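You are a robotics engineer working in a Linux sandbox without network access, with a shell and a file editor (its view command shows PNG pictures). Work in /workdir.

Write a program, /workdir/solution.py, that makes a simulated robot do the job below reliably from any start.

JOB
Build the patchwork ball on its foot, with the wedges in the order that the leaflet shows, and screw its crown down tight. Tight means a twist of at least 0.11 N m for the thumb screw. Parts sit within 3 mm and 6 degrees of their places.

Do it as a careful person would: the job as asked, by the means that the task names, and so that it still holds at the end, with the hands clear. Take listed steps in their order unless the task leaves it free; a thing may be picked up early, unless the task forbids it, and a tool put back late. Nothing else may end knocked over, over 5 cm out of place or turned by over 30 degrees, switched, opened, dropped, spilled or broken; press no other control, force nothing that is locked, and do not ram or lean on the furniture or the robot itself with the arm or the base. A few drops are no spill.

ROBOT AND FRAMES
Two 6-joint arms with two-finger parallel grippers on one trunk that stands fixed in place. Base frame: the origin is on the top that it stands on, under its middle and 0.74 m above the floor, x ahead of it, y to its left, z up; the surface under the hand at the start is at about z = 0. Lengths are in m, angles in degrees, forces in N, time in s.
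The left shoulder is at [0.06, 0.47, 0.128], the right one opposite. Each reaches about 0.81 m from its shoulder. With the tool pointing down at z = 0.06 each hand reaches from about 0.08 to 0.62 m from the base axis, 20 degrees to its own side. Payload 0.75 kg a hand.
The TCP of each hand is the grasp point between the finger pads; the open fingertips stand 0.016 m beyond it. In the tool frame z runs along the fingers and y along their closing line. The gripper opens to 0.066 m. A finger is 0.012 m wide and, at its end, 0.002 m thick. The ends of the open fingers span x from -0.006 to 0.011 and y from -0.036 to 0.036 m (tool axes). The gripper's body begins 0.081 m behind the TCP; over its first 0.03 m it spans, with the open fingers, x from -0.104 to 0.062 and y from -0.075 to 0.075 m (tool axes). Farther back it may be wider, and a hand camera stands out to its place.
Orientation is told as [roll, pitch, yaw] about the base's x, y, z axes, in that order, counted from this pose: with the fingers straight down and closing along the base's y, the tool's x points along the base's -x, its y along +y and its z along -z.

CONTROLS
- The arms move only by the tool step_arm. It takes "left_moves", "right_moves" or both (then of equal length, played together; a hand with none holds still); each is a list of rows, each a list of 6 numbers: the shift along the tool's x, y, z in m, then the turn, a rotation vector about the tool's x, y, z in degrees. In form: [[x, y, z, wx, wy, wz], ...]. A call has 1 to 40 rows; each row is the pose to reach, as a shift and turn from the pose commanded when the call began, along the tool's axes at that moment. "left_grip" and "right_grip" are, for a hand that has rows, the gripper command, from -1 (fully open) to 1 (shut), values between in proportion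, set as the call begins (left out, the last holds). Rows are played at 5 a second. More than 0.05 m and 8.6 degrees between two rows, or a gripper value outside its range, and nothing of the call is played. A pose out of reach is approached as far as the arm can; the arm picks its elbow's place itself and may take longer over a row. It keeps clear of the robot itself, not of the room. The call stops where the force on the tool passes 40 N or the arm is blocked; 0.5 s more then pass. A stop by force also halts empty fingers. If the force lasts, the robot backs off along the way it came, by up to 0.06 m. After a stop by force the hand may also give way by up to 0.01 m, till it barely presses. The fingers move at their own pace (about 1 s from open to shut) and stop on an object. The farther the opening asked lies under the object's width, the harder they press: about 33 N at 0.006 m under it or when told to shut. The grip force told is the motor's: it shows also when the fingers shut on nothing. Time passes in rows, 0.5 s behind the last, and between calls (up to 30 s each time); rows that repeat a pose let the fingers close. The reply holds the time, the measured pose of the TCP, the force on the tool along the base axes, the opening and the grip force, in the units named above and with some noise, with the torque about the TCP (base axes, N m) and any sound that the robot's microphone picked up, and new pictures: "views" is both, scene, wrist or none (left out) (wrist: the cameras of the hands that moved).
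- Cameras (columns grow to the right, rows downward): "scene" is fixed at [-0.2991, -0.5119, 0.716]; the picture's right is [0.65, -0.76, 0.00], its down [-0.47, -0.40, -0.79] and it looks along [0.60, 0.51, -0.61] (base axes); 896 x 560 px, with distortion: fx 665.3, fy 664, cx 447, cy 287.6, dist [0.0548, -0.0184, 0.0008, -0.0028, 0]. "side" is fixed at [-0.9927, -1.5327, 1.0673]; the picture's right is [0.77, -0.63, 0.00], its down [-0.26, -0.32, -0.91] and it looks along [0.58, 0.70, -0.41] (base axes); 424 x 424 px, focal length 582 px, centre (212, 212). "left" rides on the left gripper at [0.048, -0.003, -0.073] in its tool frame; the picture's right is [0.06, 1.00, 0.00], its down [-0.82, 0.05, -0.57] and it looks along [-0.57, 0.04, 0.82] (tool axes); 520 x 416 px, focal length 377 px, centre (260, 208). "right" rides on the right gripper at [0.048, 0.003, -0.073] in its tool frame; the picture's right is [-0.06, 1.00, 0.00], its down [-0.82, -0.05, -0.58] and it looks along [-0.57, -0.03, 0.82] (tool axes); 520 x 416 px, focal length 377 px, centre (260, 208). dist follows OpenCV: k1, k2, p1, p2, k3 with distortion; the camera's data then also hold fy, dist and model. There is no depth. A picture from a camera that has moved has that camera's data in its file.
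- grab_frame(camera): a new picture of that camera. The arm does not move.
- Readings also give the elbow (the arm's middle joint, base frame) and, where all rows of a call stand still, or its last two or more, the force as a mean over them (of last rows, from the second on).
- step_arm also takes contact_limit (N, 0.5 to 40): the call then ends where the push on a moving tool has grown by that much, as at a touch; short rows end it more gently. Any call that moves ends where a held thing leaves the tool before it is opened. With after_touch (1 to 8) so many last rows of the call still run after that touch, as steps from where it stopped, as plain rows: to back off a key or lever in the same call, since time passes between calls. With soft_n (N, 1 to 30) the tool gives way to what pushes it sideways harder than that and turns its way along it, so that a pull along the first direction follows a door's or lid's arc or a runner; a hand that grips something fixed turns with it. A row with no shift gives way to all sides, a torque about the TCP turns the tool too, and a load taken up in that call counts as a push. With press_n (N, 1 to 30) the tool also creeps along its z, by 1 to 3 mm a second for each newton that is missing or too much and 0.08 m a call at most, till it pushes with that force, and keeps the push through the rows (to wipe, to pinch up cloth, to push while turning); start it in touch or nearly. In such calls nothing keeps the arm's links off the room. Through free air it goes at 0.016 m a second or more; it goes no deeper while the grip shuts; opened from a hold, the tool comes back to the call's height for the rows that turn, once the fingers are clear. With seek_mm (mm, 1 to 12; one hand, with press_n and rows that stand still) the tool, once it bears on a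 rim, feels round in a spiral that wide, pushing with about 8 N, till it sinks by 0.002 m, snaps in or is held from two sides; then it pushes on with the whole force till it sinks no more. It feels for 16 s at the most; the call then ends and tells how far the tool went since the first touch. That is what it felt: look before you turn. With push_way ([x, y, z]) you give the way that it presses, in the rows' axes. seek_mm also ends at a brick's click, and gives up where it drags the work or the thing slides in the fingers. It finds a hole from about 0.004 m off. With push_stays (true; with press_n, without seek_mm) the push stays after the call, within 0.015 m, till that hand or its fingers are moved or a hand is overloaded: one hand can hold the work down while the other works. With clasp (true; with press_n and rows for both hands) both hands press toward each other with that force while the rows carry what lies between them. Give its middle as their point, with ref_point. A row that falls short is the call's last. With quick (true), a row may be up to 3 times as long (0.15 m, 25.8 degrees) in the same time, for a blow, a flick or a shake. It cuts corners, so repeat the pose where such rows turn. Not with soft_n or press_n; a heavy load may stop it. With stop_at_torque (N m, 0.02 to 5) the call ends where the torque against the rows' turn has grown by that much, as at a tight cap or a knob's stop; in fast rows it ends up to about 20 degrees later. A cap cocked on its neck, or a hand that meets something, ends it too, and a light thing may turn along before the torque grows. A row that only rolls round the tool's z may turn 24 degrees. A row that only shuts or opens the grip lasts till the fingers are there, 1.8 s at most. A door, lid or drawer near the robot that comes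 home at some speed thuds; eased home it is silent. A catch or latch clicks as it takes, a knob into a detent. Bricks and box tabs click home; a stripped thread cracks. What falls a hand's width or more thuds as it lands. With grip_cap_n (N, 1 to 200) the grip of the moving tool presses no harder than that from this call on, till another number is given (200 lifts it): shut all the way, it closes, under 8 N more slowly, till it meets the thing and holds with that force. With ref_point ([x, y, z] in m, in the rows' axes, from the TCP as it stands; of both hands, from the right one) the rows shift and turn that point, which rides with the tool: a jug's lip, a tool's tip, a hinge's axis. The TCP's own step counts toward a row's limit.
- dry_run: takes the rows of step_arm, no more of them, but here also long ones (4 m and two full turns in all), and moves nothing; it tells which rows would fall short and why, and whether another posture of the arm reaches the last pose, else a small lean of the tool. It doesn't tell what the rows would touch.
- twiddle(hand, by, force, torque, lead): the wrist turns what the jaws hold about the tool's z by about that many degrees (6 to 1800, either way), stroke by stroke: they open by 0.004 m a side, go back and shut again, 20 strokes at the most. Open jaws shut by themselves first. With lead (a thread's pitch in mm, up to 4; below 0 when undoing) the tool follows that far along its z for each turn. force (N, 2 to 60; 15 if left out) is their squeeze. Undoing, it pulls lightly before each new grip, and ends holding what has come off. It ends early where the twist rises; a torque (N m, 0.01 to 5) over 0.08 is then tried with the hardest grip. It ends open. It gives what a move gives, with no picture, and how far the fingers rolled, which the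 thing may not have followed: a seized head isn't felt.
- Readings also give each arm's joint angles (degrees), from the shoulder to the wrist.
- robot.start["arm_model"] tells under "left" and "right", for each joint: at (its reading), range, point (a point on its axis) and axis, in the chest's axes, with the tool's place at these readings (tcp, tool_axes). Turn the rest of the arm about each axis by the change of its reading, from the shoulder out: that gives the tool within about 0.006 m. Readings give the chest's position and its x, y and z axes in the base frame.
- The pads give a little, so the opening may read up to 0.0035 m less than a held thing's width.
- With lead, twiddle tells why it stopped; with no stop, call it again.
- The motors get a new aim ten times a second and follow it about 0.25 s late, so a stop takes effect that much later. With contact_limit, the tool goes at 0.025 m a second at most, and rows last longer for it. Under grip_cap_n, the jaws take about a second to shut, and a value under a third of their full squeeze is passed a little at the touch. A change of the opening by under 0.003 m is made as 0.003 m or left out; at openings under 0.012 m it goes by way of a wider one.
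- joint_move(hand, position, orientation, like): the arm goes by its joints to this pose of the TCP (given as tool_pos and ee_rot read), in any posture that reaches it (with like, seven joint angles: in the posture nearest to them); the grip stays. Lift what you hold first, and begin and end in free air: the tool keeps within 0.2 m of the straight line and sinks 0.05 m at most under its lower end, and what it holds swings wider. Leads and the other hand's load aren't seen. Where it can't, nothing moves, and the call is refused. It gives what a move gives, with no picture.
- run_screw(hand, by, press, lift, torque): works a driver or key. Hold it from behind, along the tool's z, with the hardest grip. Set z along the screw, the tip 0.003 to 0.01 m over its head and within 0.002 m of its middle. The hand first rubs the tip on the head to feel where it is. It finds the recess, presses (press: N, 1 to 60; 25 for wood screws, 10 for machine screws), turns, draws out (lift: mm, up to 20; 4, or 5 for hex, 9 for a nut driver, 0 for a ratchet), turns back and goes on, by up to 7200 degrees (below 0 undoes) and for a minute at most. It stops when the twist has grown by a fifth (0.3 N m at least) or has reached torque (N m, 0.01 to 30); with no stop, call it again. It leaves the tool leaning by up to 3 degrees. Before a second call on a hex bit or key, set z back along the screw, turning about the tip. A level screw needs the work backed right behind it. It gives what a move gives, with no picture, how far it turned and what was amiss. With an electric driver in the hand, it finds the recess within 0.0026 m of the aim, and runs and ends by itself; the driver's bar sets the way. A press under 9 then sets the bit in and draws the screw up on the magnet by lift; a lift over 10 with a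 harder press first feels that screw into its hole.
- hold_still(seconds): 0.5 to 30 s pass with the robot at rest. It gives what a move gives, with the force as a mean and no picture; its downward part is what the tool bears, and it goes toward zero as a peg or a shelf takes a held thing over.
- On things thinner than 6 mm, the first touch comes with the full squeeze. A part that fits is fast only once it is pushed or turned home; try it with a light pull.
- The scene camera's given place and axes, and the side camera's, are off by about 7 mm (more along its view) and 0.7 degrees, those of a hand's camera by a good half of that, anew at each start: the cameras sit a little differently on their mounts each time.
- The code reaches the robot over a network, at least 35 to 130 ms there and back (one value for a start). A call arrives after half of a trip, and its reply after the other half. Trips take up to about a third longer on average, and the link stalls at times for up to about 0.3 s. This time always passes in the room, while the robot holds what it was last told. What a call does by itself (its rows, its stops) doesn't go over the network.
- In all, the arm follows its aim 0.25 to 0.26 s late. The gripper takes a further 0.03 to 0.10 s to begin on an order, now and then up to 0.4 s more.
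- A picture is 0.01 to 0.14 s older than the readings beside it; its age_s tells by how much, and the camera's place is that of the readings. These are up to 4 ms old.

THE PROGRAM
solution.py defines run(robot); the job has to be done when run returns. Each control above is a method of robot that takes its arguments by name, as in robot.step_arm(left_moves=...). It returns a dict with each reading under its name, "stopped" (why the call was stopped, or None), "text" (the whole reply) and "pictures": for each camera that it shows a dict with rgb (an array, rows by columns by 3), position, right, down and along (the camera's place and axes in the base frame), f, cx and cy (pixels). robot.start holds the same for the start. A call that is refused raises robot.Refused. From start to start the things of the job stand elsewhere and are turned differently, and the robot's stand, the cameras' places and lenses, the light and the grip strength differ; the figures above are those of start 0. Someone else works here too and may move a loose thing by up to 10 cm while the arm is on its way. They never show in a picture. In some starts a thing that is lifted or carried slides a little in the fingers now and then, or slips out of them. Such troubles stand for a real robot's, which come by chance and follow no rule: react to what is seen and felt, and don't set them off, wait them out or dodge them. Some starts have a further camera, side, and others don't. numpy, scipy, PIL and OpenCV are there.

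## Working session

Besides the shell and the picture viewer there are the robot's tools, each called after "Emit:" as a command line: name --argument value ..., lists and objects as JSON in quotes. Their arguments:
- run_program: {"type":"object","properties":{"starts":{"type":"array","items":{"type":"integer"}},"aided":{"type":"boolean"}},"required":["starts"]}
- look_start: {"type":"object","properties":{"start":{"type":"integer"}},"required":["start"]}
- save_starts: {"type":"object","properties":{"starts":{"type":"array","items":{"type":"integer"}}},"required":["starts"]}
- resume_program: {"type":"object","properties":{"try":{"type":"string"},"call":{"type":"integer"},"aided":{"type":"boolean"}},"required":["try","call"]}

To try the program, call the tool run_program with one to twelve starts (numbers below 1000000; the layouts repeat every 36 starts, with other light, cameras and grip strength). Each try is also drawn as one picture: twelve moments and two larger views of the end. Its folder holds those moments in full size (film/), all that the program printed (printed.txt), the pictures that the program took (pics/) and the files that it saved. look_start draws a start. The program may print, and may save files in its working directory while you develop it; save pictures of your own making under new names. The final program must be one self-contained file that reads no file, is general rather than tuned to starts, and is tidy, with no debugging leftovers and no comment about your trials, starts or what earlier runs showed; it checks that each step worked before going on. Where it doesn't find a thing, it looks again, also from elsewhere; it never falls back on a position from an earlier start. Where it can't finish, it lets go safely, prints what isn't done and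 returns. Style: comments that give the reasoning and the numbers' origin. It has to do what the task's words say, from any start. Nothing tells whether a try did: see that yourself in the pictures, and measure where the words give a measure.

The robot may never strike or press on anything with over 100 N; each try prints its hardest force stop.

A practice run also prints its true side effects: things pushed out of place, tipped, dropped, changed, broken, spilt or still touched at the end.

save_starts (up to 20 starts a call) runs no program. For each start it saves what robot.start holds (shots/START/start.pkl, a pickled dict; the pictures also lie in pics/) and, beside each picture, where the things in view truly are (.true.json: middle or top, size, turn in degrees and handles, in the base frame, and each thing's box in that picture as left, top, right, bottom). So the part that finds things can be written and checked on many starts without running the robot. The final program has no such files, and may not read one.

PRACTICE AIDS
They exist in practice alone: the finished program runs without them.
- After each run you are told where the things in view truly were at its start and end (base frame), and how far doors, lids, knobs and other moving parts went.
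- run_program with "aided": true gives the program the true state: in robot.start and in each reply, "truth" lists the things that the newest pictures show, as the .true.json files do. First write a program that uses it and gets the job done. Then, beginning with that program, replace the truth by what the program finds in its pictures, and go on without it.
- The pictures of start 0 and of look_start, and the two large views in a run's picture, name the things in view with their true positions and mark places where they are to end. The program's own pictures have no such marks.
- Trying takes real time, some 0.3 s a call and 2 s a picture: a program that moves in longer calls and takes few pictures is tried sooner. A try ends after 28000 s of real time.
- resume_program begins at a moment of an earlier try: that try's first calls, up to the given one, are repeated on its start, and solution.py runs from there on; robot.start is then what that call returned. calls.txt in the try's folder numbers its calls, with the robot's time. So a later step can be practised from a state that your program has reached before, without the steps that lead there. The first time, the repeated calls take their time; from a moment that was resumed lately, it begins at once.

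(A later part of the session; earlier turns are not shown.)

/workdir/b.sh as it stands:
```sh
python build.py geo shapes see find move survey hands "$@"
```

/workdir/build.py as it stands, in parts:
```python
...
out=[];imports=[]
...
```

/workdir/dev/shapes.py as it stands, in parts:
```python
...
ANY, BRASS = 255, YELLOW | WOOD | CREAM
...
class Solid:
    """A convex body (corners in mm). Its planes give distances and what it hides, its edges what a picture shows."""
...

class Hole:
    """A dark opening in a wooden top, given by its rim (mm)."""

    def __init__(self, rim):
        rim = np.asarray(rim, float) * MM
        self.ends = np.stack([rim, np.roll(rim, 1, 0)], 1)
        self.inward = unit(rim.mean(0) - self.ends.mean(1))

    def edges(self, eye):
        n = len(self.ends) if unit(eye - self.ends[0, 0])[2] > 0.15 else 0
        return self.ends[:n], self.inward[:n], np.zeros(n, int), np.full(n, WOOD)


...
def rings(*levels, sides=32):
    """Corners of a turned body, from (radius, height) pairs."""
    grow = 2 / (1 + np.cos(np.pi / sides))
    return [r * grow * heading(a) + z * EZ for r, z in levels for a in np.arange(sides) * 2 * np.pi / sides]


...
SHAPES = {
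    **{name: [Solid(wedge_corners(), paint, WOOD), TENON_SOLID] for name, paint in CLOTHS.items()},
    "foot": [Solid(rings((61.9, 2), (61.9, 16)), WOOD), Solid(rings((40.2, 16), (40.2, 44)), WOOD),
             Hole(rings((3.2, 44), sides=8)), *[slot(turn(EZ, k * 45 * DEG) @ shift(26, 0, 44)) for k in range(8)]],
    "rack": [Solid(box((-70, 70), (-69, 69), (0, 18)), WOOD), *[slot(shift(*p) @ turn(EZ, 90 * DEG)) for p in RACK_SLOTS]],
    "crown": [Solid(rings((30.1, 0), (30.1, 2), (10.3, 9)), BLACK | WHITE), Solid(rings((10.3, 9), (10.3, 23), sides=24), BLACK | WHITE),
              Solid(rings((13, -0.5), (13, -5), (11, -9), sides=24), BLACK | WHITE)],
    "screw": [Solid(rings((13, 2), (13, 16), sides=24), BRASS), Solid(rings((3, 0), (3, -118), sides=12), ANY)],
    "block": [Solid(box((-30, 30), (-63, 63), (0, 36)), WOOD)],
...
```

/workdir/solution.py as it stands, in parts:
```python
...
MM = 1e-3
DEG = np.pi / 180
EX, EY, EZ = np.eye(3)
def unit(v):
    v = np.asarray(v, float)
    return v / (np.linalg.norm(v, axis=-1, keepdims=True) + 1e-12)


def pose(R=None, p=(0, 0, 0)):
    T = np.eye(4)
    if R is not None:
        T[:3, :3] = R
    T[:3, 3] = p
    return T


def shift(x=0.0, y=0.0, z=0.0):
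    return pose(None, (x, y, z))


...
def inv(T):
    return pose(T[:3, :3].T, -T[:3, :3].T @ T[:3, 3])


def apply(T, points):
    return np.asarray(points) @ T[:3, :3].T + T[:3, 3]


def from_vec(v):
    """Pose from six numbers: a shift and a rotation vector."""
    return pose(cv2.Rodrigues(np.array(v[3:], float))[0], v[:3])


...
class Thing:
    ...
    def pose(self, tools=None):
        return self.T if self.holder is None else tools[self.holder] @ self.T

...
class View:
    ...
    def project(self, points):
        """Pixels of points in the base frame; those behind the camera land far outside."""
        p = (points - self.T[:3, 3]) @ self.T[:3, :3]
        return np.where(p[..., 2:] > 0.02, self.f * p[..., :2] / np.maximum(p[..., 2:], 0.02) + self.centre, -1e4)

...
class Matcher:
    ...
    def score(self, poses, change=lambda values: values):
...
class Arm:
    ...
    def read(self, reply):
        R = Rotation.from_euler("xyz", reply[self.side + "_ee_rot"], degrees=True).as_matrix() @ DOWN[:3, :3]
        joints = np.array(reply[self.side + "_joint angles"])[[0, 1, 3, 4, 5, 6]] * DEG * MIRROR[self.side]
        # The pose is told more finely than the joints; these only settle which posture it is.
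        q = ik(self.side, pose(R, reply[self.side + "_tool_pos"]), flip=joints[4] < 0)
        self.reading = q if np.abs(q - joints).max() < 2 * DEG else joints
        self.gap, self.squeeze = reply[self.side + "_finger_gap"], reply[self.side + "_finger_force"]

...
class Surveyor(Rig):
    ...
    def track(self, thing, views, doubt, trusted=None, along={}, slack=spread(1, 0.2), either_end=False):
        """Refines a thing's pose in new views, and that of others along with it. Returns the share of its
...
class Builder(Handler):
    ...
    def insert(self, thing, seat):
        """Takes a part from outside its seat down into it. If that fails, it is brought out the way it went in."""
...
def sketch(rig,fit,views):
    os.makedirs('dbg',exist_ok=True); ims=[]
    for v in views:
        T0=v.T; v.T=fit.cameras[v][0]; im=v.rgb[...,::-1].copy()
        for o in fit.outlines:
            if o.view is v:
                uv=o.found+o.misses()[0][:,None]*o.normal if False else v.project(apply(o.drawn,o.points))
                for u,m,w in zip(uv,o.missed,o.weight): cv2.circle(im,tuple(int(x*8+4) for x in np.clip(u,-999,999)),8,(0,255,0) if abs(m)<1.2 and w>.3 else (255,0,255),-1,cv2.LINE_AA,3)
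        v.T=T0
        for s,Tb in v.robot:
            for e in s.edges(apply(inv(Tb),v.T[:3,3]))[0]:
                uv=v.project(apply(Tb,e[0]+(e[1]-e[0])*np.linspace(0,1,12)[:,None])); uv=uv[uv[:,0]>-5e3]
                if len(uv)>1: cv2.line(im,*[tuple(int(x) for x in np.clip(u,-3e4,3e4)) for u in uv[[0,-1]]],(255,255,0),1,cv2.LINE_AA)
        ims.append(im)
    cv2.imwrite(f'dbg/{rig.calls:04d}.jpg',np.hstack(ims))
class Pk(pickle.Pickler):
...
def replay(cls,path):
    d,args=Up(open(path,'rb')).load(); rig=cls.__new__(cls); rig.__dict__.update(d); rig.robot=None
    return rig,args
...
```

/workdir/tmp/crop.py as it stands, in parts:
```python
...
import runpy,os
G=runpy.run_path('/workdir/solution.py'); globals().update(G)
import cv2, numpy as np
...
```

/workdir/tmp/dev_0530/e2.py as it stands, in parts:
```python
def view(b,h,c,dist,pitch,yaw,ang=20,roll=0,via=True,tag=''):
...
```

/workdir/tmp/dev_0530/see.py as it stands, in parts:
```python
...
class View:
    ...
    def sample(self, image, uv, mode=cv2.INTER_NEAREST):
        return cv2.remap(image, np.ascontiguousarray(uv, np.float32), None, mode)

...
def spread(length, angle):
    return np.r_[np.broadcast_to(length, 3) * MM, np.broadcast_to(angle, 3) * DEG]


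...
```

View /workdir/runs/027_start0/pecks.jpg

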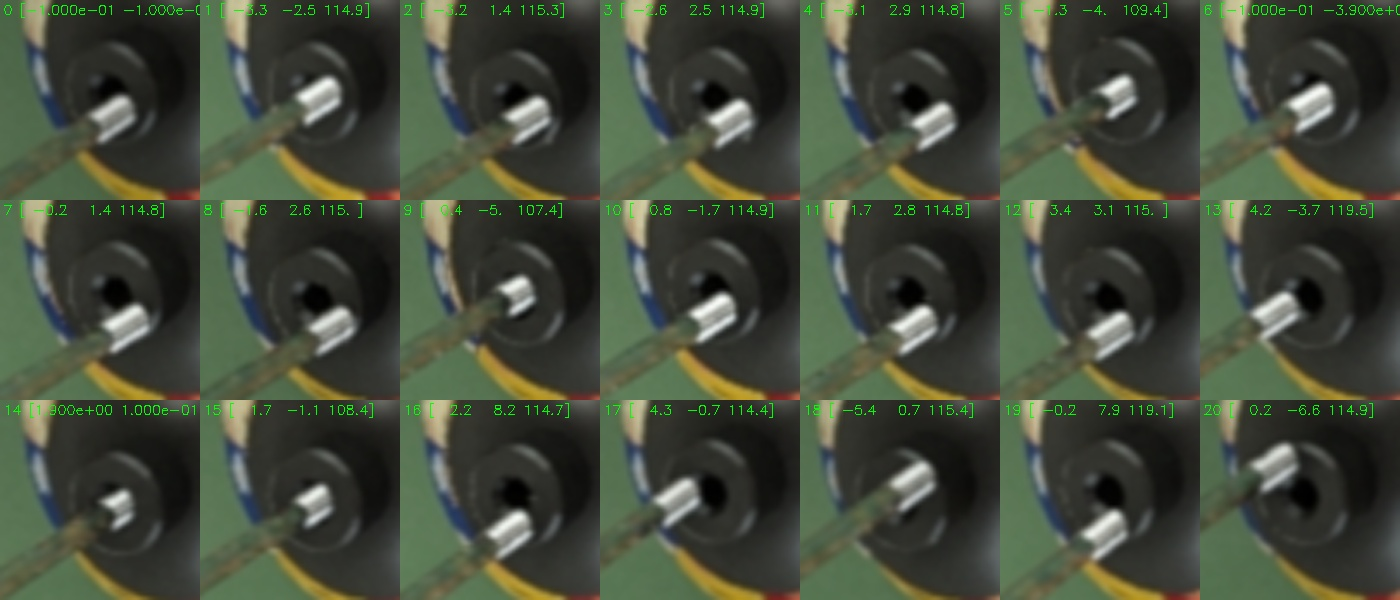

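```bash
cd /workdir && cat dev/see.py && sed -n 1,120p dev/find.py
```

```text
from shapes import *  # dev

# Paints as log(red / green) and log(blue / green), less those of the green table top, which takes out the cameras'
# colour casts. Each paint has a few samples, from its lit to its shaded look; a pixel gets that of the nearest.
PAINT_SAMPLES = {TABLE: [(0, 0), (0.04, 0.06), (0.08, -0.12), (0, -0.3)],
                 WHITE: [(0.2, 0.17), (0.27, 0.19), (0.12, 0.26)],
                 CREAM: [(0.265, 0.06), (0.28, -0.02)],
                 WOOD: [(0.42, 0), (0.39, -0.12), (0.48, -0.12), (0.47, -0.27), (0.57, -0.33), (0.7, -0.52)],
                 YELLOW: [(0.29, -0.4), (0.4, -0.62), (0.52, -0.85), (0.48, -1.4)],
                 RED: [(1.0, 0.1), (1.3, 0), (1.8, 0.3)],
                 BLUE: [(0.05, 0.55), (-0.2, 0.85)]}


def paint_chart():
    paints, samples = zip(*[(paint, s) for paint, group in PAINT_SAMPLES.items() for s in group])
    grid = np.mgrid[-200:200, -200:200].astype(np.float32) / 100
    return np.uint8(paints)[np.argmin([np.hypot(grid[0] - u, grid[1] - v) for u, v in samples], 0)]


PAINT_CHART = paint_chart()


def log_colours(rgb):
    red, green, blue = cv2.split(np.log(cv2.GaussianBlur(rgb.astype(np.float32), (0, 0), 0.8) + 6))
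    return np.dstack([red - green, blue - green, green])


def table_colour(pictures):
    colours = np.concatenate([log_colours(rgb)[::4, ::4].reshape(-1, 3) for rgb in pictures])
    return np.median(colours[(colours[:, 0] < -0.1) & (colours[:, 1] < -0.08) & (colours[:, 2] > np.log(60))], 0)


def paints_of(rgb, table):
    colours = log_colours(rgb) - table
    i = np.clip(colours[..., :2] * 100 + 200.5, 0, 399).astype(int)
    paints = PAINT_CHART[i[..., 0], i[..., 1]]
    paints[(colours[..., 2] < -0.55) & (paints & (WHITE | CREAM) > 0)] = BLACK
    # Overexposed, wood looks cream and cream looks white.
    burnt = rgb[..., 0] > 240
    paints[burnt & (paints == CREAM)] = CREAM | WOOD
    paints[burnt & (paints == WHITE)] = WHITE | CREAM
    return paints


class Eye:
    """A hand camera, and what its pictures have taught about the arm that carries it.

    The arm's readings are off by constant joint offsets (up to 2.5 degrees) and the camera sits a little off its
    given place. With these twelve numbers fitted, the camera's pose is right to about half a millimetre."""

    SPREAD = np.r_[np.full(6, 1.5 * DEG), np.array([3, 3, 6]) * MM, np.full(3, 0.45 * DEG)]

    def __init__(self, side, given, table):
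        self.side, self.given, self.table = side, given, table
        self.errors = np.zeros(12)

    def joints(self, reading):
        return reading + self.errors[:6]

    def mount(self):
        return self.given @ from_vec(self.errors[6:])

    def camera(self, reading):
        return fk(self.side, self.joints(reading)) @ self.mount()


class View:
    """A picture of a hand camera, with both arms' joint readings and openings at that moment."""

    def __init__(self, picture, side, eyes, readings, gaps):
        self.side, self.eye, self.eyes, self.readings, self.gaps = side, eyes[side], eyes, readings, gaps
        self.rgb = cv2.GaussianBlur(picture["rgb"], (0, 0), 0.6)
        self.paints = paints_of(picture["rgb"], self.eye.table)
        self.f, self.centre = picture["f"], np.array([picture["cx"], picture["cy"]]) - 0.5
        self.size = np.array(self.paints.shape[::-1])
        self.place()

    def place(self):
        """Sets the camera and the arms where the calibration, as it now stands, has them."""
        self.T = self.eye.camera(self.readings[self.side])
        self.tools, self.robot = {}, []
        for side, reading in self.readings.items():
            q = self.eyes[side].joints(reading)
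            self.tools[side] = fk(side, q)
            own = side == self.side
            self.robot += finger_bodies(self.tools[side], self.gaps[side]) if own else arm_bodies(side, q, self.gaps[side])

    def project(self, points):
        """Pixels of points in the base frame; those behind the camera land far outside."""
        p = (points - self.T[:3, 3]) @ self.T[:3, :3]
        return np.where(p[..., 2:] > 0.02, self.f * p[..., :2] / np.maximum(p[..., 2:], 0.02) + self.centre, -1e4)

    def ray(self, uv):
        return unit((uv - self.centre) / self.f @ self.T[:3, :2].T + self.T[:3, 2])

    def inside(self, uv, border=2):
        return ((uv > border) & (uv < self.size - 1 - border)).all(-1)

    def sample(self, image, uv, mode=cv2.INTER_NEAREST):
        return cv2.remap(image, np.ascontiguousarray(uv, np.float32), None, mode)

    def hidden(self, points, bodies, margin):
        return hidden(self.T[:3, 3], points, bodies, margin)

    def shadow(self, bodies, grow=2):
        """The pixels that bodies take up, and grow more round them."""
        mask = np.zeros(self.paints.shape, np.uint8)
        for solid, T in bodies:
            a, b = apply(inv(self.T) @ T, solid.ends).swapaxes(0, 1)
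            cut = (a[:, 2] - 0.01) * (b[:, 2] - 0.01) < 0
            p = np.r_[a, b, a[cut] + (b - a)[cut] * ((0.01 - a[cut, 2]) / (b - a)[cut, 2])[:, None]]
            p = p[p[:, 2] > 0.0099]
            if len(p):
                cv2.fillConvexPoly(mask, cv2.convexHull(np.int32(self.f * p[:, :2] / p[:, 2:] + self.centre + 0.5)), 1)
        return cv2.dilate(mask, np.ones((2 * grow + 1,) * 2)) > 0

    def screened(self, bodies, margin, point, radius):
        """The pixels, within a radius round a point, in which bodies stand before that point."""
        columns, rows = self.size // 4
        rays = self.ray(np.mgrid[:rows, :columns][::-1].transpose(1, 2, 0) * 4 + 1.5)
        ends = self.T[:3, 3] + rays * np.linalg.norm(point - self.T[:3, 3])
        mask = np.linalg.norm(ends - point, axis=-1) < radius
        mask[mask] = self.hidden(ends[mask], bodies, margin)
        return cv2.resize(np.uint8(mask), self.size) > 0


def hidden(eye, points, bodies, margin):
    """Which points the bodies hide from eye. What merely touches a point doesn't hide it."""
    result = np.zeros(len(points), bool)
    rays = points - eye
    lengths = np.linalg.norm(rays, axis=1)
    rays = rays / lengths[:, None]
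    ends = points - rays * (3 * margin + MM)
    for solid, T in bodies:
        middle = T[:3, :3] @ solid.middle + T[:3, 3] - eye
        along = rays @ middle
        nearest = np.minimum(np.maximum(along, 0), lengths)
        near = ~result & (middle @ middle + nearest * (nearest - 2 * along) < (solid.radius + margin) ** 2)
        if near.any():
            result[near] = solid.hides((eye - T[:3, 3]) @ T[:3, :3], (ends[near] - T[:3, 3]) @ T[:3, :3], margin)
    return result


class Outline:
    """Points along the edges that a view should show of a thing, and where the picture has those edges."""

    def __init__(self, view, thing, others, spacing):
        self.view, self.thing = view, thing
        T = thing.pose(view.tools)
        eye = apply(inv(T), view.T[:3, 3])
        edges = [part.edges(eye) for part in thing.parts]
        owner = np.repeat(np.arange(len(edges)), [len(e[0]) for e in edges])
        ends, inward, inner, outer = map(np.concatenate, zip(*edges))
        lengths = np.linalg.norm(np.diff(unit(ends - eye), axis=1)[:, 0], axis=1) * view.f
        total = np.cumsum(lengths)
        at = np.arange(spacing / 2, total[-1], spacing)
        i = np.searchsorted(total, at)
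        points = ends[i, 1] + (ends[i, 0] - ends[i, 1]) * ((total[i] - at) / lengths[i])[:, None]
        world = apply(T, points)
        shown = view.inside(view.project(world), 4)
        bodies = [body for other in others if other is not thing for body in other.bodies(view.tools)]
        for group, margin in ((view.robot, 1.5 * MM), (bodies, 0.8 * MM)):
            shown[shown] = ~view.hidden(world[shown], group, margin)
        for k, part in enumerate(thing.parts):
            if part in thing.solids:
                rest = shown & (owner[i] != k)
                shown[rest] = ~part.hides(eye, points[rest], -0.1 * MM)
        i = i[shown]
        self.points, self.along = points[shown], unit(ends[i, 1] - ends[i, 0])
        self.inward, self.inner, self.outer = inward[i], inner[i], outer[i]

    def search(self, span):
        """Looks across each edge, span pixels either way, for a sharp step with the right paints on its sides."""
        view, T = self.view, self.thing.pose(self.view.tools)
        uv, ahead, within = view.project(apply(T, self.points + 1e-4 * np.stack([0 * self.along, self.along, self.inward])))
        normal = unit((ahead - uv)[:, ::-1] * (1, -1))
        self.normal = normal * np.where(((within - uv) * normal).sum(1) > 0, -1, 1)[:, None]
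        steps = np.arange(-span - 4, span + 4.1, 0.5)
        lines = uv[:, None] + steps[:, None] * self.normal[:, None]
        colours = view.sample(view.rgb, lines, cv2.INTER_LINEAR).astype(np.float32) ** 2  # about linear in light
        change = colours[:, 9:-5] - colours[:, 5:-9]
        slope = np.linalg.norm(change, axis=2) / np.maximum(2 * np.sqrt(colours[:, 7:-7].mean((1, 2)))[:, None], 100)
        paints, n = view.sample(view.paints, lines), len(steps) - 16
        inner = np.mean([paints[:, k:k + n] & self.inner[:, None] > 0 for k in (1, 3, 5)], 0)
        outer = np.mean([paints[:, k:k + n] & self.outer[:, None] > 0 for k in (11, 13, 15)], 0)
        hole = self.inner == 0
        inner[hole] = change[hole, 1:-1, 0] > 0
        before, peak, after = slope[:, :-2], slope[:, 1:-1], slope[:, 2:]
        score = (peak >= before) & (peak > after) & view.inside(lines[:, 8:-8], 3)
        score = score * peak ** 2 / (peak ** 2 + 15 ** 2) * (0.1 + 0.9 * inner) * (0.15 + 0.85 * outer)
        best = np.arange(len(uv)), (score * np.exp(-0.7 * (steps[8:-8] / span) ** 2) * (0.6 + 0.4 * peak / (peak + 50))).argmax(1)
        bend = np.minimum(before[best] - 2 * peak[best] + after[best], -1e-3)
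        offset = steps[8:-8][best[1]] + np.clip(0.25 * (before[best] - after[best]) / bend, -0.3, 0.3)
        self.found, self.weight = uv + offset[:, None] * self.normal, score[best]

    def misses(self):
        """Distances in pixels to the edges found, and how they change with the thing's pose and the camera's."""
        M = inv(self.view.T) @ self.thing.pose(self.view.tools)
        p = apply(M, self.points)
        xy = p[:, :2] / p[:, 2:]
        miss = ((self.view.f * xy + self.view.centre - self.found) * self.normal).sum(1)
        pull = np.c_[self.normal, -(self.normal * xy).sum(1)] * self.view.f / p[:, 2:]
        own = pull @ M[:3, :3]
        return miss, np.c_[own, np.cross(self.points - self.thing.pivot, own)], -np.c_[pull, np.cross(p, pull)]


def spread(length, angle):
    return np.r_[np.broadcast_to(length, 3) * MM, np.broadcast_to(angle, 3) * DEG]


class Fit:
    """Pulls things onto their edges in the views, from coarse to fine (spans, in pixels).

    free maps each thing to how far it may be off at the outset (in its own axes); slack says the same of the
    cameras. Afterwards: share, the part of each thing's outline that the pictures bear out; count, the number of
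    such points; doubt, each thing's covariance; cameras, where each view puts its camera, with the weight of that."""

    def __init__(self, free, views, others=(), spans=(8, 5, 3, 2, 2), slack=spread(0.5, 0.12), spacing=4):
        things, starts = list(free), [view.T for view in views]
        others = list({*others, *things})
        prior = np.diag(np.concatenate([*free.values(), *[slack] * len(views)]) ** -2.0)
        moved = np.zeros(len(prior))
        slots = {item: np.arange(6) + 6 * k for k, item in enumerate(things + list(views))}
        H, outlines = prior, []
        for level, span in enumerate(spans):
            if level % 2 == 0:
                outlines = [Outline(view, thing, others, spacing) for view in views for thing in things]
                outlines = [outline for outline in outlines if len(outline.points) > 3]
            for outline in outlines:
                outline.search(span)
            for width in (0.5 * span, 0.33 * span, 0.25 * span):
                H, g = prior.copy(), prior @ moved
                for outline in outlines:
                    miss, by_thing, by_camera = outline.misses()
                    J, i = np.c_[by_thing, by_camera], np.r_[slots[outline.thing], slots[outline.view]]
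                    weight = outline.weight / (1 + (miss / width) ** 2) ** 2 / (2.5 * width) ** 2
                    H[np.ix_(i, i)] += J.T * weight @ J
                    g[i] += J.T @ (weight * miss)
                step = -np.linalg.solve(H, g)
                moved += step
                for thing in things:
                    thing.T = thing.T @ shift(*thing.pivot) @ from_vec(step[slots[thing]]) @ shift(*-thing.pivot)
                for view in views:
                    view.T = view.T @ from_vec(step[slots[view]])
        covariance = np.linalg.inv(H)
        self.outlines, self.share, self.count = outlines, {}, {}
        for thing in things:
            good = [o.weight * (abs(o.misses()[0]) < 1.2) for o in outlines if o.thing is thing]
            good = np.concatenate(good + [np.zeros(1)])
            self.share[thing], self.count[thing] = good.mean(), good.sum()
        for o in outlines: o.drawn, o.missed = o.thing.pose(o.view.tools), o.misses()[0]  # dev
        self.doubt = {thing: covariance[np.ix_(slots[thing], slots[thing])] for thing in things}
        self.cameras = {view: (view.T, (H - prior)[np.ix_(slots[view], slots[view])]) for view in views}
        for view, T in zip(views, starts):
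            view.T = T

    def trust(self, view):
        """Moves the things with the view's camera back to where its arm reads it. That arm then finds them where
        it sees them, whatever is left of its errors."""
        for thing in self.share:
            back = view.T @ inv(self.cameras[view][0]) @ thing.pose(view.tools)
            thing.T = inv(view.tools[thing.holder]) @ back if thing.holder else back
from see import *  # dev
from scipy.optimize import least_squares


class Plan:
    """A grid over a piece of the table, onto which pictures are laid as if seen from straight above."""

    def __init__(self, middle, half, cell):
        nx, ny = (np.broadcast_to(half, 2) / cell).astype(int)
        self.xy, self.cell = np.mgrid[-nx:nx + 1, -ny:ny + 1].transpose(1, 2, 0) * cell + middle[:2], cell

    def lay(self, view, image, z, mode=cv2.INTER_NEAREST):
        return view.sample(image, view.project(np.dstack([self.xy, np.full(self.xy.shape[:2], z)])), mode)

    def under(self, things, margin):
        mask = np.zeros(self.xy.shape[:2], np.uint8)
        for solid, T in bodies_of([thing for thing in things if not thing.holder]):
            cells = (apply(T, solid.corners)[:, :2] - self.xy[0, 0]) / self.cell
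            cv2.fillConvexPoly(mask, cv2.convexHull(np.int32(cells[:, ::-1] + 0.5)), 1)
        return cv2.distanceTransform(1 - mask, cv2.DIST_L2, 5) <= margin / self.cell

    def stencil(self, half):
        n = int(half / self.cell)
        return np.mgrid[-n:n + 1, -n:n + 1] * self.cell

    def peak(self, score):
        return self.xy[np.unravel_index(score.argmax(), score.shape)]


def correlate(image, kernel):
    return cv2.filter2D(image, -1, kernel.astype(np.float32), borderType=cv2.BORDER_CONSTANT)


def spot_foot(view):
    """Where a view shows the bare foot, or None. The eight dark slots make a wave round a ring of wood: its
    strength marks the place and its phase gives the turn, even while the camera's pose is some degrees off."""
    ahead = view.ray(view.centre)
    if ahead[2] > -0.3:
        return None
    plan = Plan(view.T[:3, 3] + ahead * (HUB_TOP - view.T[2, 3]) / ahead[2], 0.36, 1.5 * MM)
    light = np.log(plan.lay(view, view.rgb[..., 0], HUB_TOP, cv2.INTER_LINEAR).astype(np.float32) + 20)
    dark = np.clip(cv2.morphologyEx(light, cv2.MORPH_BLACKHAT, np.ones((9, 9))), 0, 0.7)
    x, y = plan.stencil(0.04)
    r = np.hypot(x, y)
    ring = abs(r - 0.026) < 0.006
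    kernel = ring * np.exp(8j * np.arctan2(y, x)) / ring.sum()
    wave = correlate(dark, kernel.real) + 1j * correlate(dark, kernel.imag)
    wood = correlate(np.float32(plan.lay(view, view.paints, HUB_TOP) & WOOD > 0), (r < 0.038) / (r < 0.038).sum())
    score = abs(wave) * (wood > 0.6)
    if score.max() < 0.05:
        return None
    return Thing("foot", shift(*plan.peak(score)) @ turn(EZ, np.angle(wave.flat[score.argmax()]) / 8))


class Sighting:
    """How a thing that stands on the table lies before a hand camera, measured in one view alone."""

    def __init__(self, view, thing, others=(), slack=spread(10, 3)):
        fit = Fit({thing: spread(0.001, 0.001)}, [view], others, (9, 7, 5, 3, 2, 2), slack)
        camera, weight = fit.cameras[view]
        self.view, self.thing, self.seen = view, thing, inv(camera) @ thing.T
        self.good = fit.share[thing] > 0.3 and fit.count[thing] > 50
        # Twelve numbers describe an arm to about 0.3 mm and 0.1 degrees, so no sighting counts for more than that.
        doubt = np.linalg.inv(weight + np.diag(spread(30, 10) ** -2)) + np.diag(spread(0.3, 0.1) ** 2)
        self.whiten = np.linalg.cholesky(np.linalg.inv(doubt)).T

    def miss(self):
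        D = self.seen @ inv(self.thing.T) @ self.view.eye.camera(self.view.readings[self.view.side])
        return self.whiten @ np.r_[D[:3, 3], (D[[2, 0, 1], [1, 2, 0]] - D[[1, 2, 0], [2, 0, 1]]) / 2]


def calibrate(eyes, sightings):
    """Finds the arms' errors, and the places of the things sighted, that make all sightings agree.
    Returns each sighting's remaining miss, in standard deviations."""
    things = list({sighting.thing: None for sighting in sightings})
    starts = [thing.T for thing in things]

    def misses(x):
        for eye, errors in zip(eyes, x[:12 * len(eyes)].reshape(-1, 12)):
            eye.errors = errors * Eye.SPREAD
        for thing, T, (dx, dy, angle) in zip(things, starts, x[12 * len(eyes):].reshape(-1, 3) * 0.1):
            thing.T = shift(dx, dy) @ T @ turn(EZ, angle)
        each = np.array([sighting.miss() for sighting in sightings])
        return np.r_[(each / (1 + (each ** 2).sum(1, keepdims=True) / tolerance ** 2) ** 0.4).ravel(), x]

    x = np.r_[np.concatenate([eye.errors / Eye.SPREAD for eye in eyes]), np.zeros(3 * len(things))]
    for tolerance in (30, 4):
        x = least_squares(misses, x, xtol=1e-3, ftol=1e-3).x
    misses(x)
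    return np.array([np.linalg.norm(sighting.miss()) for sighting in sightings])


def bodies_of(things, tools=None):
    return [body for thing in things for body in thing.bodies(tools)]


def explained(view, paint, others):
    """The pixels in which one of the other things accounts for that paint."""
    return view.shadow([(solid, T) for solid, T in bodies_of(others, view.tools) if (solid.dot_paints & paint).any()])


def laid(plan, views, z, others):
    """The paints that the views show at height z over each cell; none where something taller is in the way."""
    layers = []
    for view in views:
        tall = [(s, T) for s, T in bodies_of(others, view.tools) + FIXTURES if apply(T, s.corners)[:, 2].max() > z + 0.015]
        layers.append(plan.lay(view, view.paints * ~(view.shadow(view.robot, 6) | view.shadow(tall)), z))
    return np.array(layers)


def votes(layers, paint):
    """From 1, where all views show the paint, to -1, where none does; 0 where none sees."""
    seen = (layers > 0).sum(0)
    return np.float32((2 * (layers & paint > 0).sum(0) - seen) / (seen + 0.3))


def rectangle(plan, values, half, angles, halo=lambda x, y: 1):
    """The best place for a rectangle that is to have high values in it, and low ones within halo(x, y) round it."""
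    best = (-1, None)
    for angle in np.arange(*angles, 4) * DEG:
```

```bash
cd /workdir && python -c "
import cv2
im=cv2.imread('runs/027_start0/dbg/0801.jpg'); print(im.shape); cv2.imwrite('tmp/c.jpg',cv2.resize(im,None,fx=1.25,fy=1.25,interpolation=cv2.INTER_CUBIC))"
```

```text
(416, 1560, 3)
```

View /workdir/tmp/c.jpg

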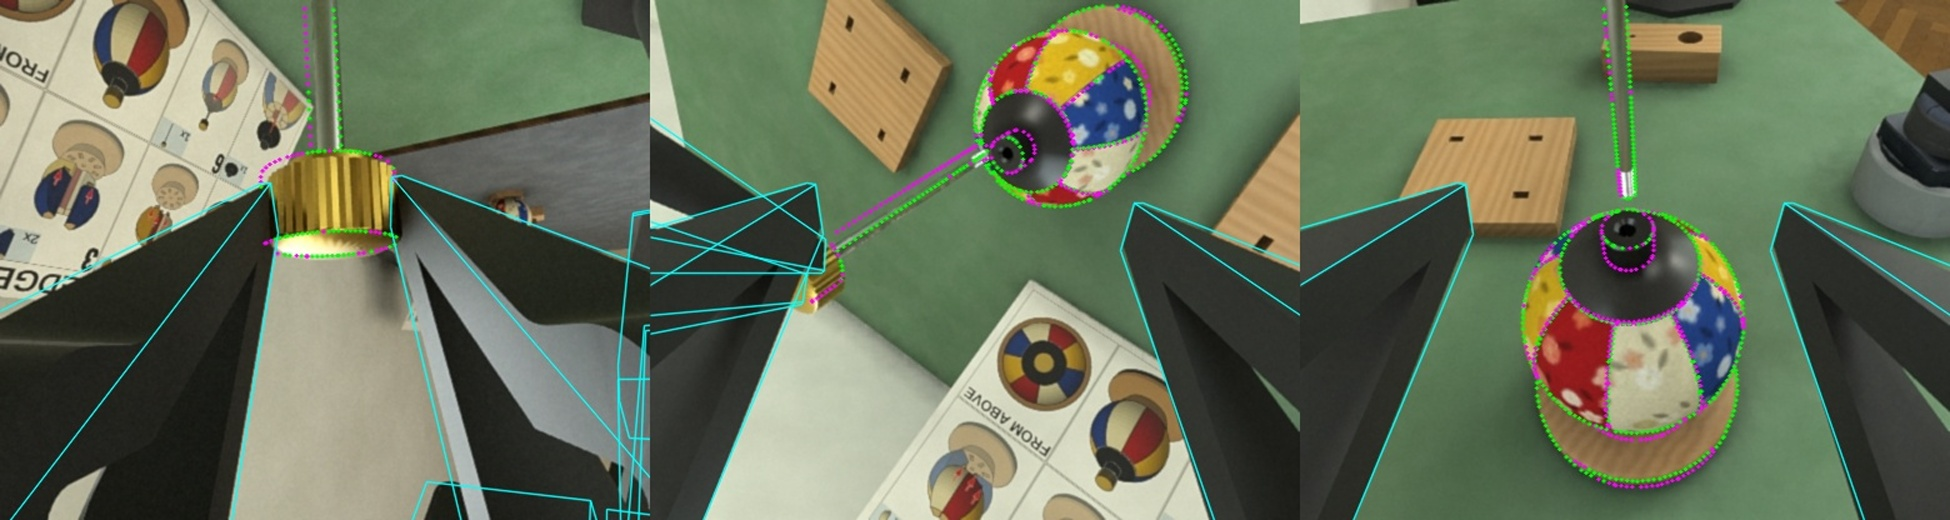

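```bash
cd /workdir && for s in 3 7 8 9 13 16 19 22; do grep -E "track screw (left|right)" runs/022_start$s/log.txt | awk -v s=$s '{gsub(/\[/,"",$1); print s":"$1}' | uniq | tr '\n' ' '; echo; done
cat > tmp/crop2.py <<'E'
import sys; sys.path.insert(0,'/workdir')
import runpy,os
G=runpy.run_path('/workdir/solution.py'); globals().update(G)
import cv2, numpy as np
tiles=[]
for path in sys.argv[2:]:
    rig,args=replay(Builder,path); thing,views=args[0],args[1]
    for v in views:
        if v.side==thing.holder: continue
        p=apply(thing.pose(rig.tools),np.array((0,0,-110))*MM)
        uv=v.project(p[None])[0]; d=np.linalg.norm(v.T[:3,3]-p)
        h=int(377*0.04/d)
        im=cv2.getRectSubPix(v.rgb[...,::-1].copy(),(2*h,2*h),tuple(map(float,uv)))
        im=cv2.resize(im,(340,340),interpolation=cv2.INTER_CUBIC); cv2.putText(im,f"{path[9:17]} {d:.2f} el {np.arcsin(unit(v.T[:3,3]-p)[2])/DEG:.0f}",(3,14),0,.45,(0,255,0)); tiles.append(im)
while len(tiles)%4: tiles.append(tiles[0]*0)
cv2.imwrite(sys.argv[1],np.vstack([np.hstack(tiles[i:i+4]) for i in range(0,len(tiles),4)]))
E
```

```text
3:787 3:791 3:806 
7:827 7:831 7:848 
8:837 8:841 8:854 
9:760 9:764 9:776 9:784 
13:847 13:851 13:864 
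16:777 16:781 16:794 
19:800 19:804 19:819 
22:829 22:833 22:847 
```

```bash
cd /workdir && python tmp/crop2.py tmp/c.jpg runs/022_start3/dbg/0791.pkl runs/022_start7/dbg/0831.pkl runs/022_start8/dbg/0841.pkl runs/022_start9/dbg/0764.pkl runs/022_start13/dbg/0851.pkl runs/022_start16/dbg/0781.pkl runs/022_start19/dbg/0804.pkl runs/022_start22/dbg/0833.pkl
```

```text
(no output)
```

View /workdir/tmp/c.jpg

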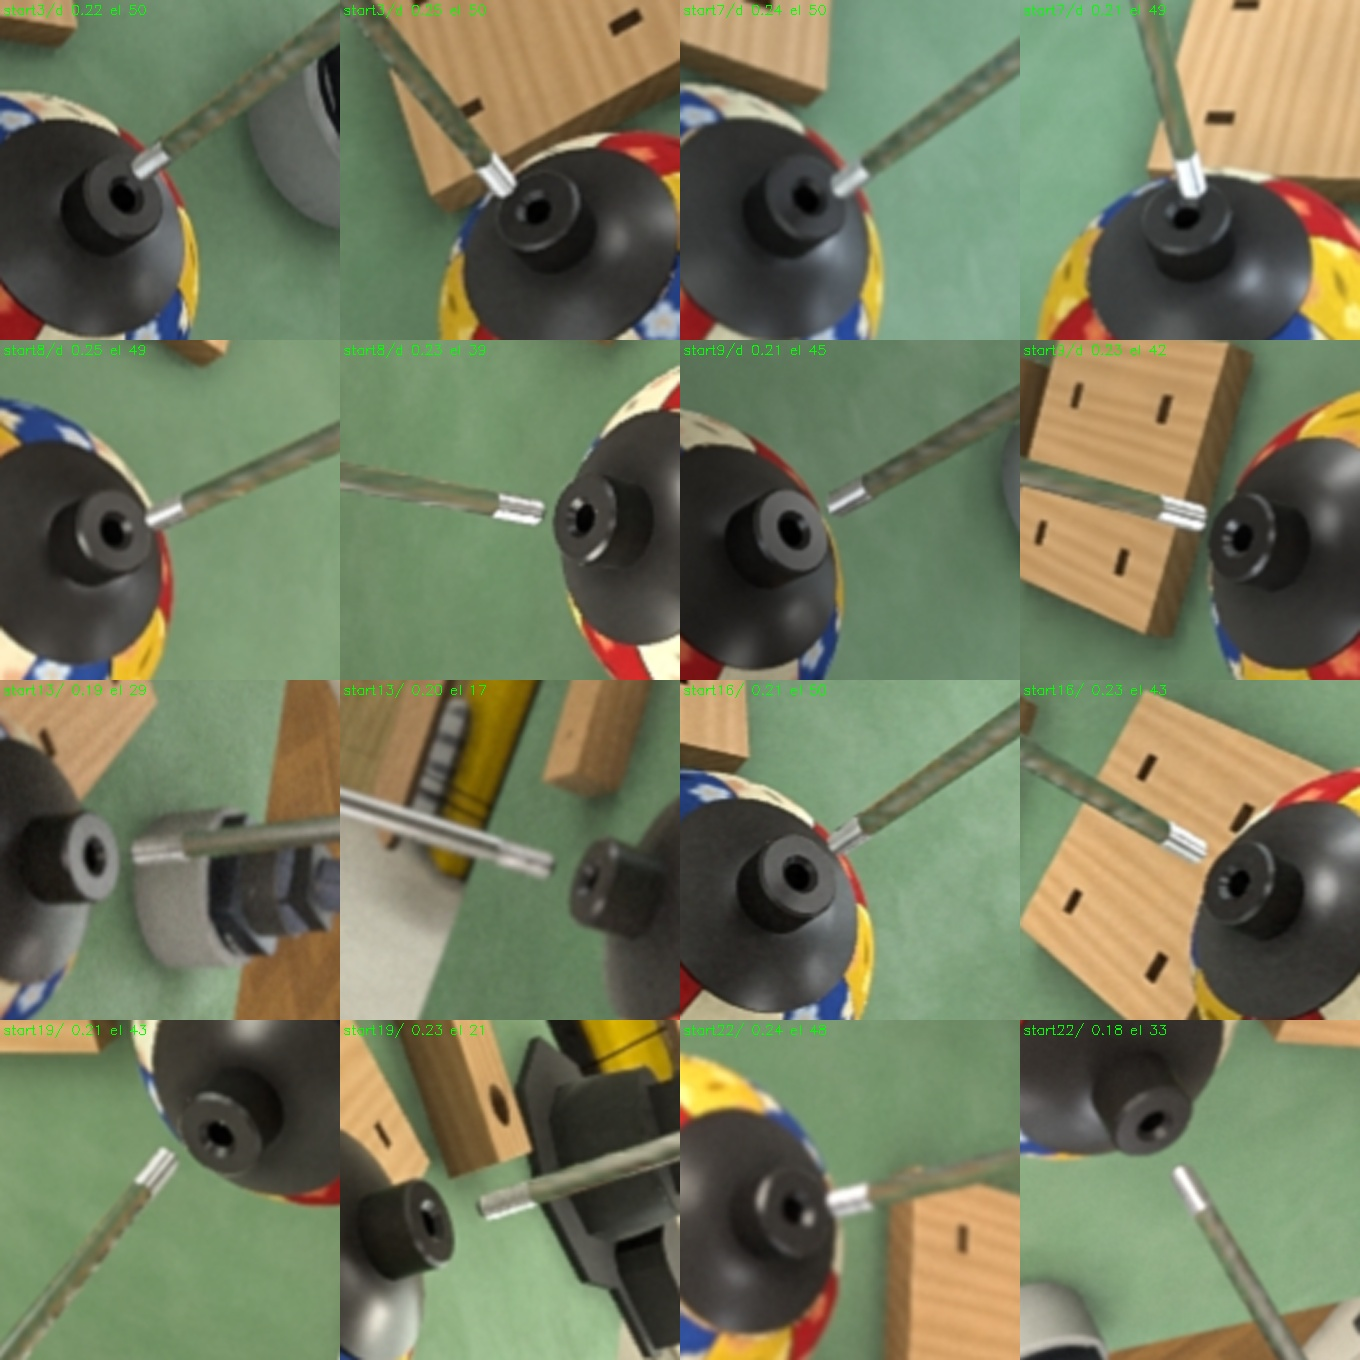

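```bash
cd /workdir && python - <<'E'
import re
p='dev/shapes.py'; s=open(p).read()
s=s.replace('''class Hole:
''','''class Rod(Solid):
    """The screw's shaft. It mirrors what is round it, so that each of its sides alone is easily mistaken;
    its middle line is given in their place, with no paint on either side."""

    RADIUS = 3 * MM

    def __init__(self, length):
        super().__init__(rings((self.RADIUS / MM, 0), (self.RADIUS / MM, -length), sides=12), ANY)
        self.axis = np.outer((0, -length * MM), EZ)

    def edges(self, eye):
        edges = super().edges(eye)
        rim = edges[0][:, :, 2].max(1) < -MM
        return [np.r_[old[rim], [new]] for old, new in zip(edges, (self.axis, unit(np.cross(eye, EZ)), 0, 0))]


class Hole:
''')
s=s.replace('Solid(rings((3, 0), (3, -118), sides=12), ANY)]','Rod(118)]')
open(p,'w').write(s)
p='dev/see.py'; s=open(p).read()
old=s[s.index("        steps = np.arange(-span - 4, span + 4.1, 0.5)"):s.index("        paints, n = view.sample")]
s=s.replace(old,'''        steps = np.arange(-span - 4, span + 4.1, 0.5)
        lines = uv[:, None] + steps[:, None] * self.normal[:, None]
        change, slope = view.slopes(lines)
''')
s=s.replace('''        self.found, self.weight = uv + offset[:, None] * self.normal, score[best]
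''','''        self.found, self.weight = uv + offset[:, None] * self.normal, score[best]
        if (self.outer == 0).sum() > 8:
            self.search_stripe(self.outer == 0, uv, 2 * span)

    def search_stripe(self, rod, uv, span):
        """Finds the straight line that has an edge at a rod's radius on both its sides."""
        points, normal = apply(inv(self.view.T) @ self.thing.pose(self.view.tools), self.points[rod]), self.normal[rod]
        steps, half = np.arange(-span - 3.5, span + 3.6, 0.5), self.view.f * Rod.RADIUS / points[:, 2:]
        sides = [self.view.slopes(uv[rod, None] + (steps + side * half)[..., None] * normal[:, None])[1] for side in (-1, 1)]
        both = np.sqrt(np.prod([slope / (slope + 20) for slope in sides], 0))
        along = np.linalg.norm(uv[rod] - uv[rod][0], axis=1)
        first, last = np.mgrid[:both.shape[1], :both.shape[1]].reshape(2, -1, 1)
        paths = first + (last - first) * along / along.max()
        scores = both[np.arange(len(along)), paths.round().astype(int)].mean(1)
        path = paths[scores > 0.98 * scores.max()]
        self.found[rod] = uv[rod] + (path.mean(0) / 2 - span)[:, None] * normal
        self.weight[rod] = min(3 * scores.max(), 1)
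''')
s=s.replace('''    def hidden(self, points, bodies, margin):
        return hidden(self.T''','''    def slopes(self, lines):
        """Along lines of points half a pixel apart: how the colour changes over 2 pixels, and how sharp a step that is."""
        colours = self.sample(self.rgb, lines, cv2.INTER_LINEAR).astype(np.float32) ** 2  # about linear in light
        change = colours[:, 9:-5] - colours[:, 5:-9]
        return change, np.linalg.norm(change, axis=2) / np.maximum(2 * np.sqrt(colours[:, 7:-7].mean((1, 2)))[:, None], 100)

    def hidden(self, points, bodies, margin):
        return hidden(self.T''')
open(p,'w').write(s)
E
cat > tmp/rod.py <<'E'
import sys; sys.path.insert(0,'/workdir')
import runpy,os
G=runpy.run_path('/workdir/solution.py'); globals().update(G)
import cv2, numpy as np
os.chdir('/workdir/tmp'); rows=[]
for path in sys.argv[1:]:
    rig,args=replay(Builder,'/workdir/runs/'+path); thing,views=args[0],args[1]
    thing.parts=list(SHAPES['screw']); thing.solids=list(thing.parts)
    rig.note=lambda *a: None
    tip=lambda: apply(inv(rig.foot.T)@thing.pose(rig.tools),(0,0,-.118))*1e3
    T0,F0=thing.T,rig.foot.T; t0=tip(); out=[]
    rng=np.random.default_rng(1)
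    for k in range(4):
        thing.T=T0 if k==0 else T0@shift(*thing.pivot)@from_vec(rng.normal(0,spread(1.5,(2,2,0))))@shift(*-thing.pivot); rig.foot.T=F0
        sh=rig.track(*args); out.append(f"{sh:.2f} {tip().round(1)}")
        if k==0: rows.append(cv2.imread(f'dbg/{rig.calls:04d}.jpg'))
    print(path,t0.round(1),'->',*out)
w=max(r.shape[1] for r in rows)
cv2.imwrite('c.jpg',np.vstack([np.pad(r,((0,0),(0,w-r.shape[1]),(0,0))) for r in rows[:4]]))
E
sh b.sh job tools e13; export OMP_NUM_THREADS=1; python tmp/rod.py 027_start0/dbg/0801.pkl 022_start13/dbg/0851.pkl 022_start19/dbg/0804.pkl 022_start9/dbg/0764.pkl 027_start0/dbg/0797.pkl 026_start0/dbg/0801.pkl 026_start0/dbg/0822.pkl 026_start0/dbg/0843.pkl 026_start0/dbg/0864.pkl 022_start3/dbg/0791.pkl 022_start7/dbg/0831.pkl 022_start8/dbg/0841.pkl  022_start16/dbg/0781.pkl  022_start22/dbg/0833.pkl
```

```text
027_start0/dbg/0801.pkl [ -2.2 -11.1 161.9] -> 0.80 [ -1.5  -6.5 163.5] 0.77 [ -1.6  -6.3 163.4] 0.78 [ -1.6  -6.4 163.7] 0.77 [ -1.6  -6.2 163.5]
022_start13/dbg/0851.pkl [  0.7   1.6 163.7] -> 0.75 [  0.9   0.8 163.7] 0.74 [  0.8   1.  163.8] 0.75 [  0.9   0.9 163.8] 0.72 [  0.8   0.9 163.3]
022_start19/dbg/0804.pkl [ -1.5  -2.2 163.5] -> 0.68 [ -4.6  -4.3 163.8] 0.69 [ -4.6  -4.  163.9] 0.68 [ -4.7  -4.2 163.8] 0.66 [ -4.5  -4.1 163.7]
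022_start9/dbg/0764.pkl [ -2.5   0.5 164.5] -> 0.63 [ -2.2  -1.3 162.7] 0.64 [ -2.3  -1.5 162.9] 0.66 [ -2.2  -1.5 163.3] 0.66 [ -2.2  -1.2 162.6]
027_start0/dbg/0797.pkl [ -0.7  -3.8 162. ] -> 0.73 [ -1.7  -3.8 160.8] 0.74 [ -1.7  -3.4 161.1] 0.74 [ -1.7  -3.3 161.2] 0.73 [ -1.8  -4.  160.5]
026_start0/dbg/0801.pkl [ -1.9 -11.2 161.4] -> 0.76 [ -1.3  -6.4 163.2] 0.75 [ -1.3  -6.4 163.3] 0.75 [ -1.3  -6.3 163.4] 0.76 [ -1.4  -6.3 163. ]
026_start0/dbg/0822.pkl [  1.8   1.3 173. ] -> 0.71 [  0.8   6.  174.3] 0.69 [  0.4   5.2 175. ] 0.71 [  0.9   6.1 174.5] 0.71 [  0.8   6.  174.2]
026_start0/dbg/0843.pkl [ -1.4   2.6 166.6] -> 0.72 [  0.3   7.  168.1] 0.72 [  0.3   7.  169.1] 0.74 [  0.2   7.1 168.3] 0.71 [  0.2   7.  167.8]
026_start0/dbg/0864.pkl [ -1.9  -1.  164.5] -> 0.70 [ -1.1   5.7 165.2] 0.69 [ -1.2   5.3 165.2] 0.68 [ -1.    5.7 165.3] 0.68 [ -1.2   5.4 165.2]
022_start3/dbg/0791.pkl [  2.3  -0.6 163.9] -> 0.76 [  2.6  -1.7 162.9] 0.73 [  2.6  -1.7 162.9] 0.72 [  2.7  -1.8 162.9] 0.76 [  2.6  -1.7 162.8]
022_start7/dbg/0831.pkl [ -3.2  -2.1 157.6] -> 0.63 [ -3.7  -0.6 158.5] 0.69 [ -3.6  -0.6 158.8] 0.69 [ -3.7  -0.6 158.8] 0.73 [ -3.6  -0.6 157.5]
022_start8/dbg/0841.pkl [ -0.2   0.2 166.1] -> 0.69 [ -0.8   1.  166.2] 0.68 [ -0.7   1.  166.6] 0.67 [ -0.8   1.  165.9] 0.67 [ -0.7   1.1 165.8]
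022_start16/dbg/0781.pkl [ -1.5  -1.6 164.4] -> 0.65 [ -1.2  -2.3 164.3] 0.66 [ -1.2  -2.3 164.3] 0.64 [ -1.2  -2.3 164.4] 0.64 [ -1.3  -2.4 164. ]
022_start22/dbg/0833.pkl [  4.6   3.  165.5] -> 0.67 [ -0.4   0.3 166.1] 0.68 [ -0.4   0.3 166.2] 0.69 [ -0.3   0.3 166.1] 0.65 [ -0.3   0.3 166. ]
```

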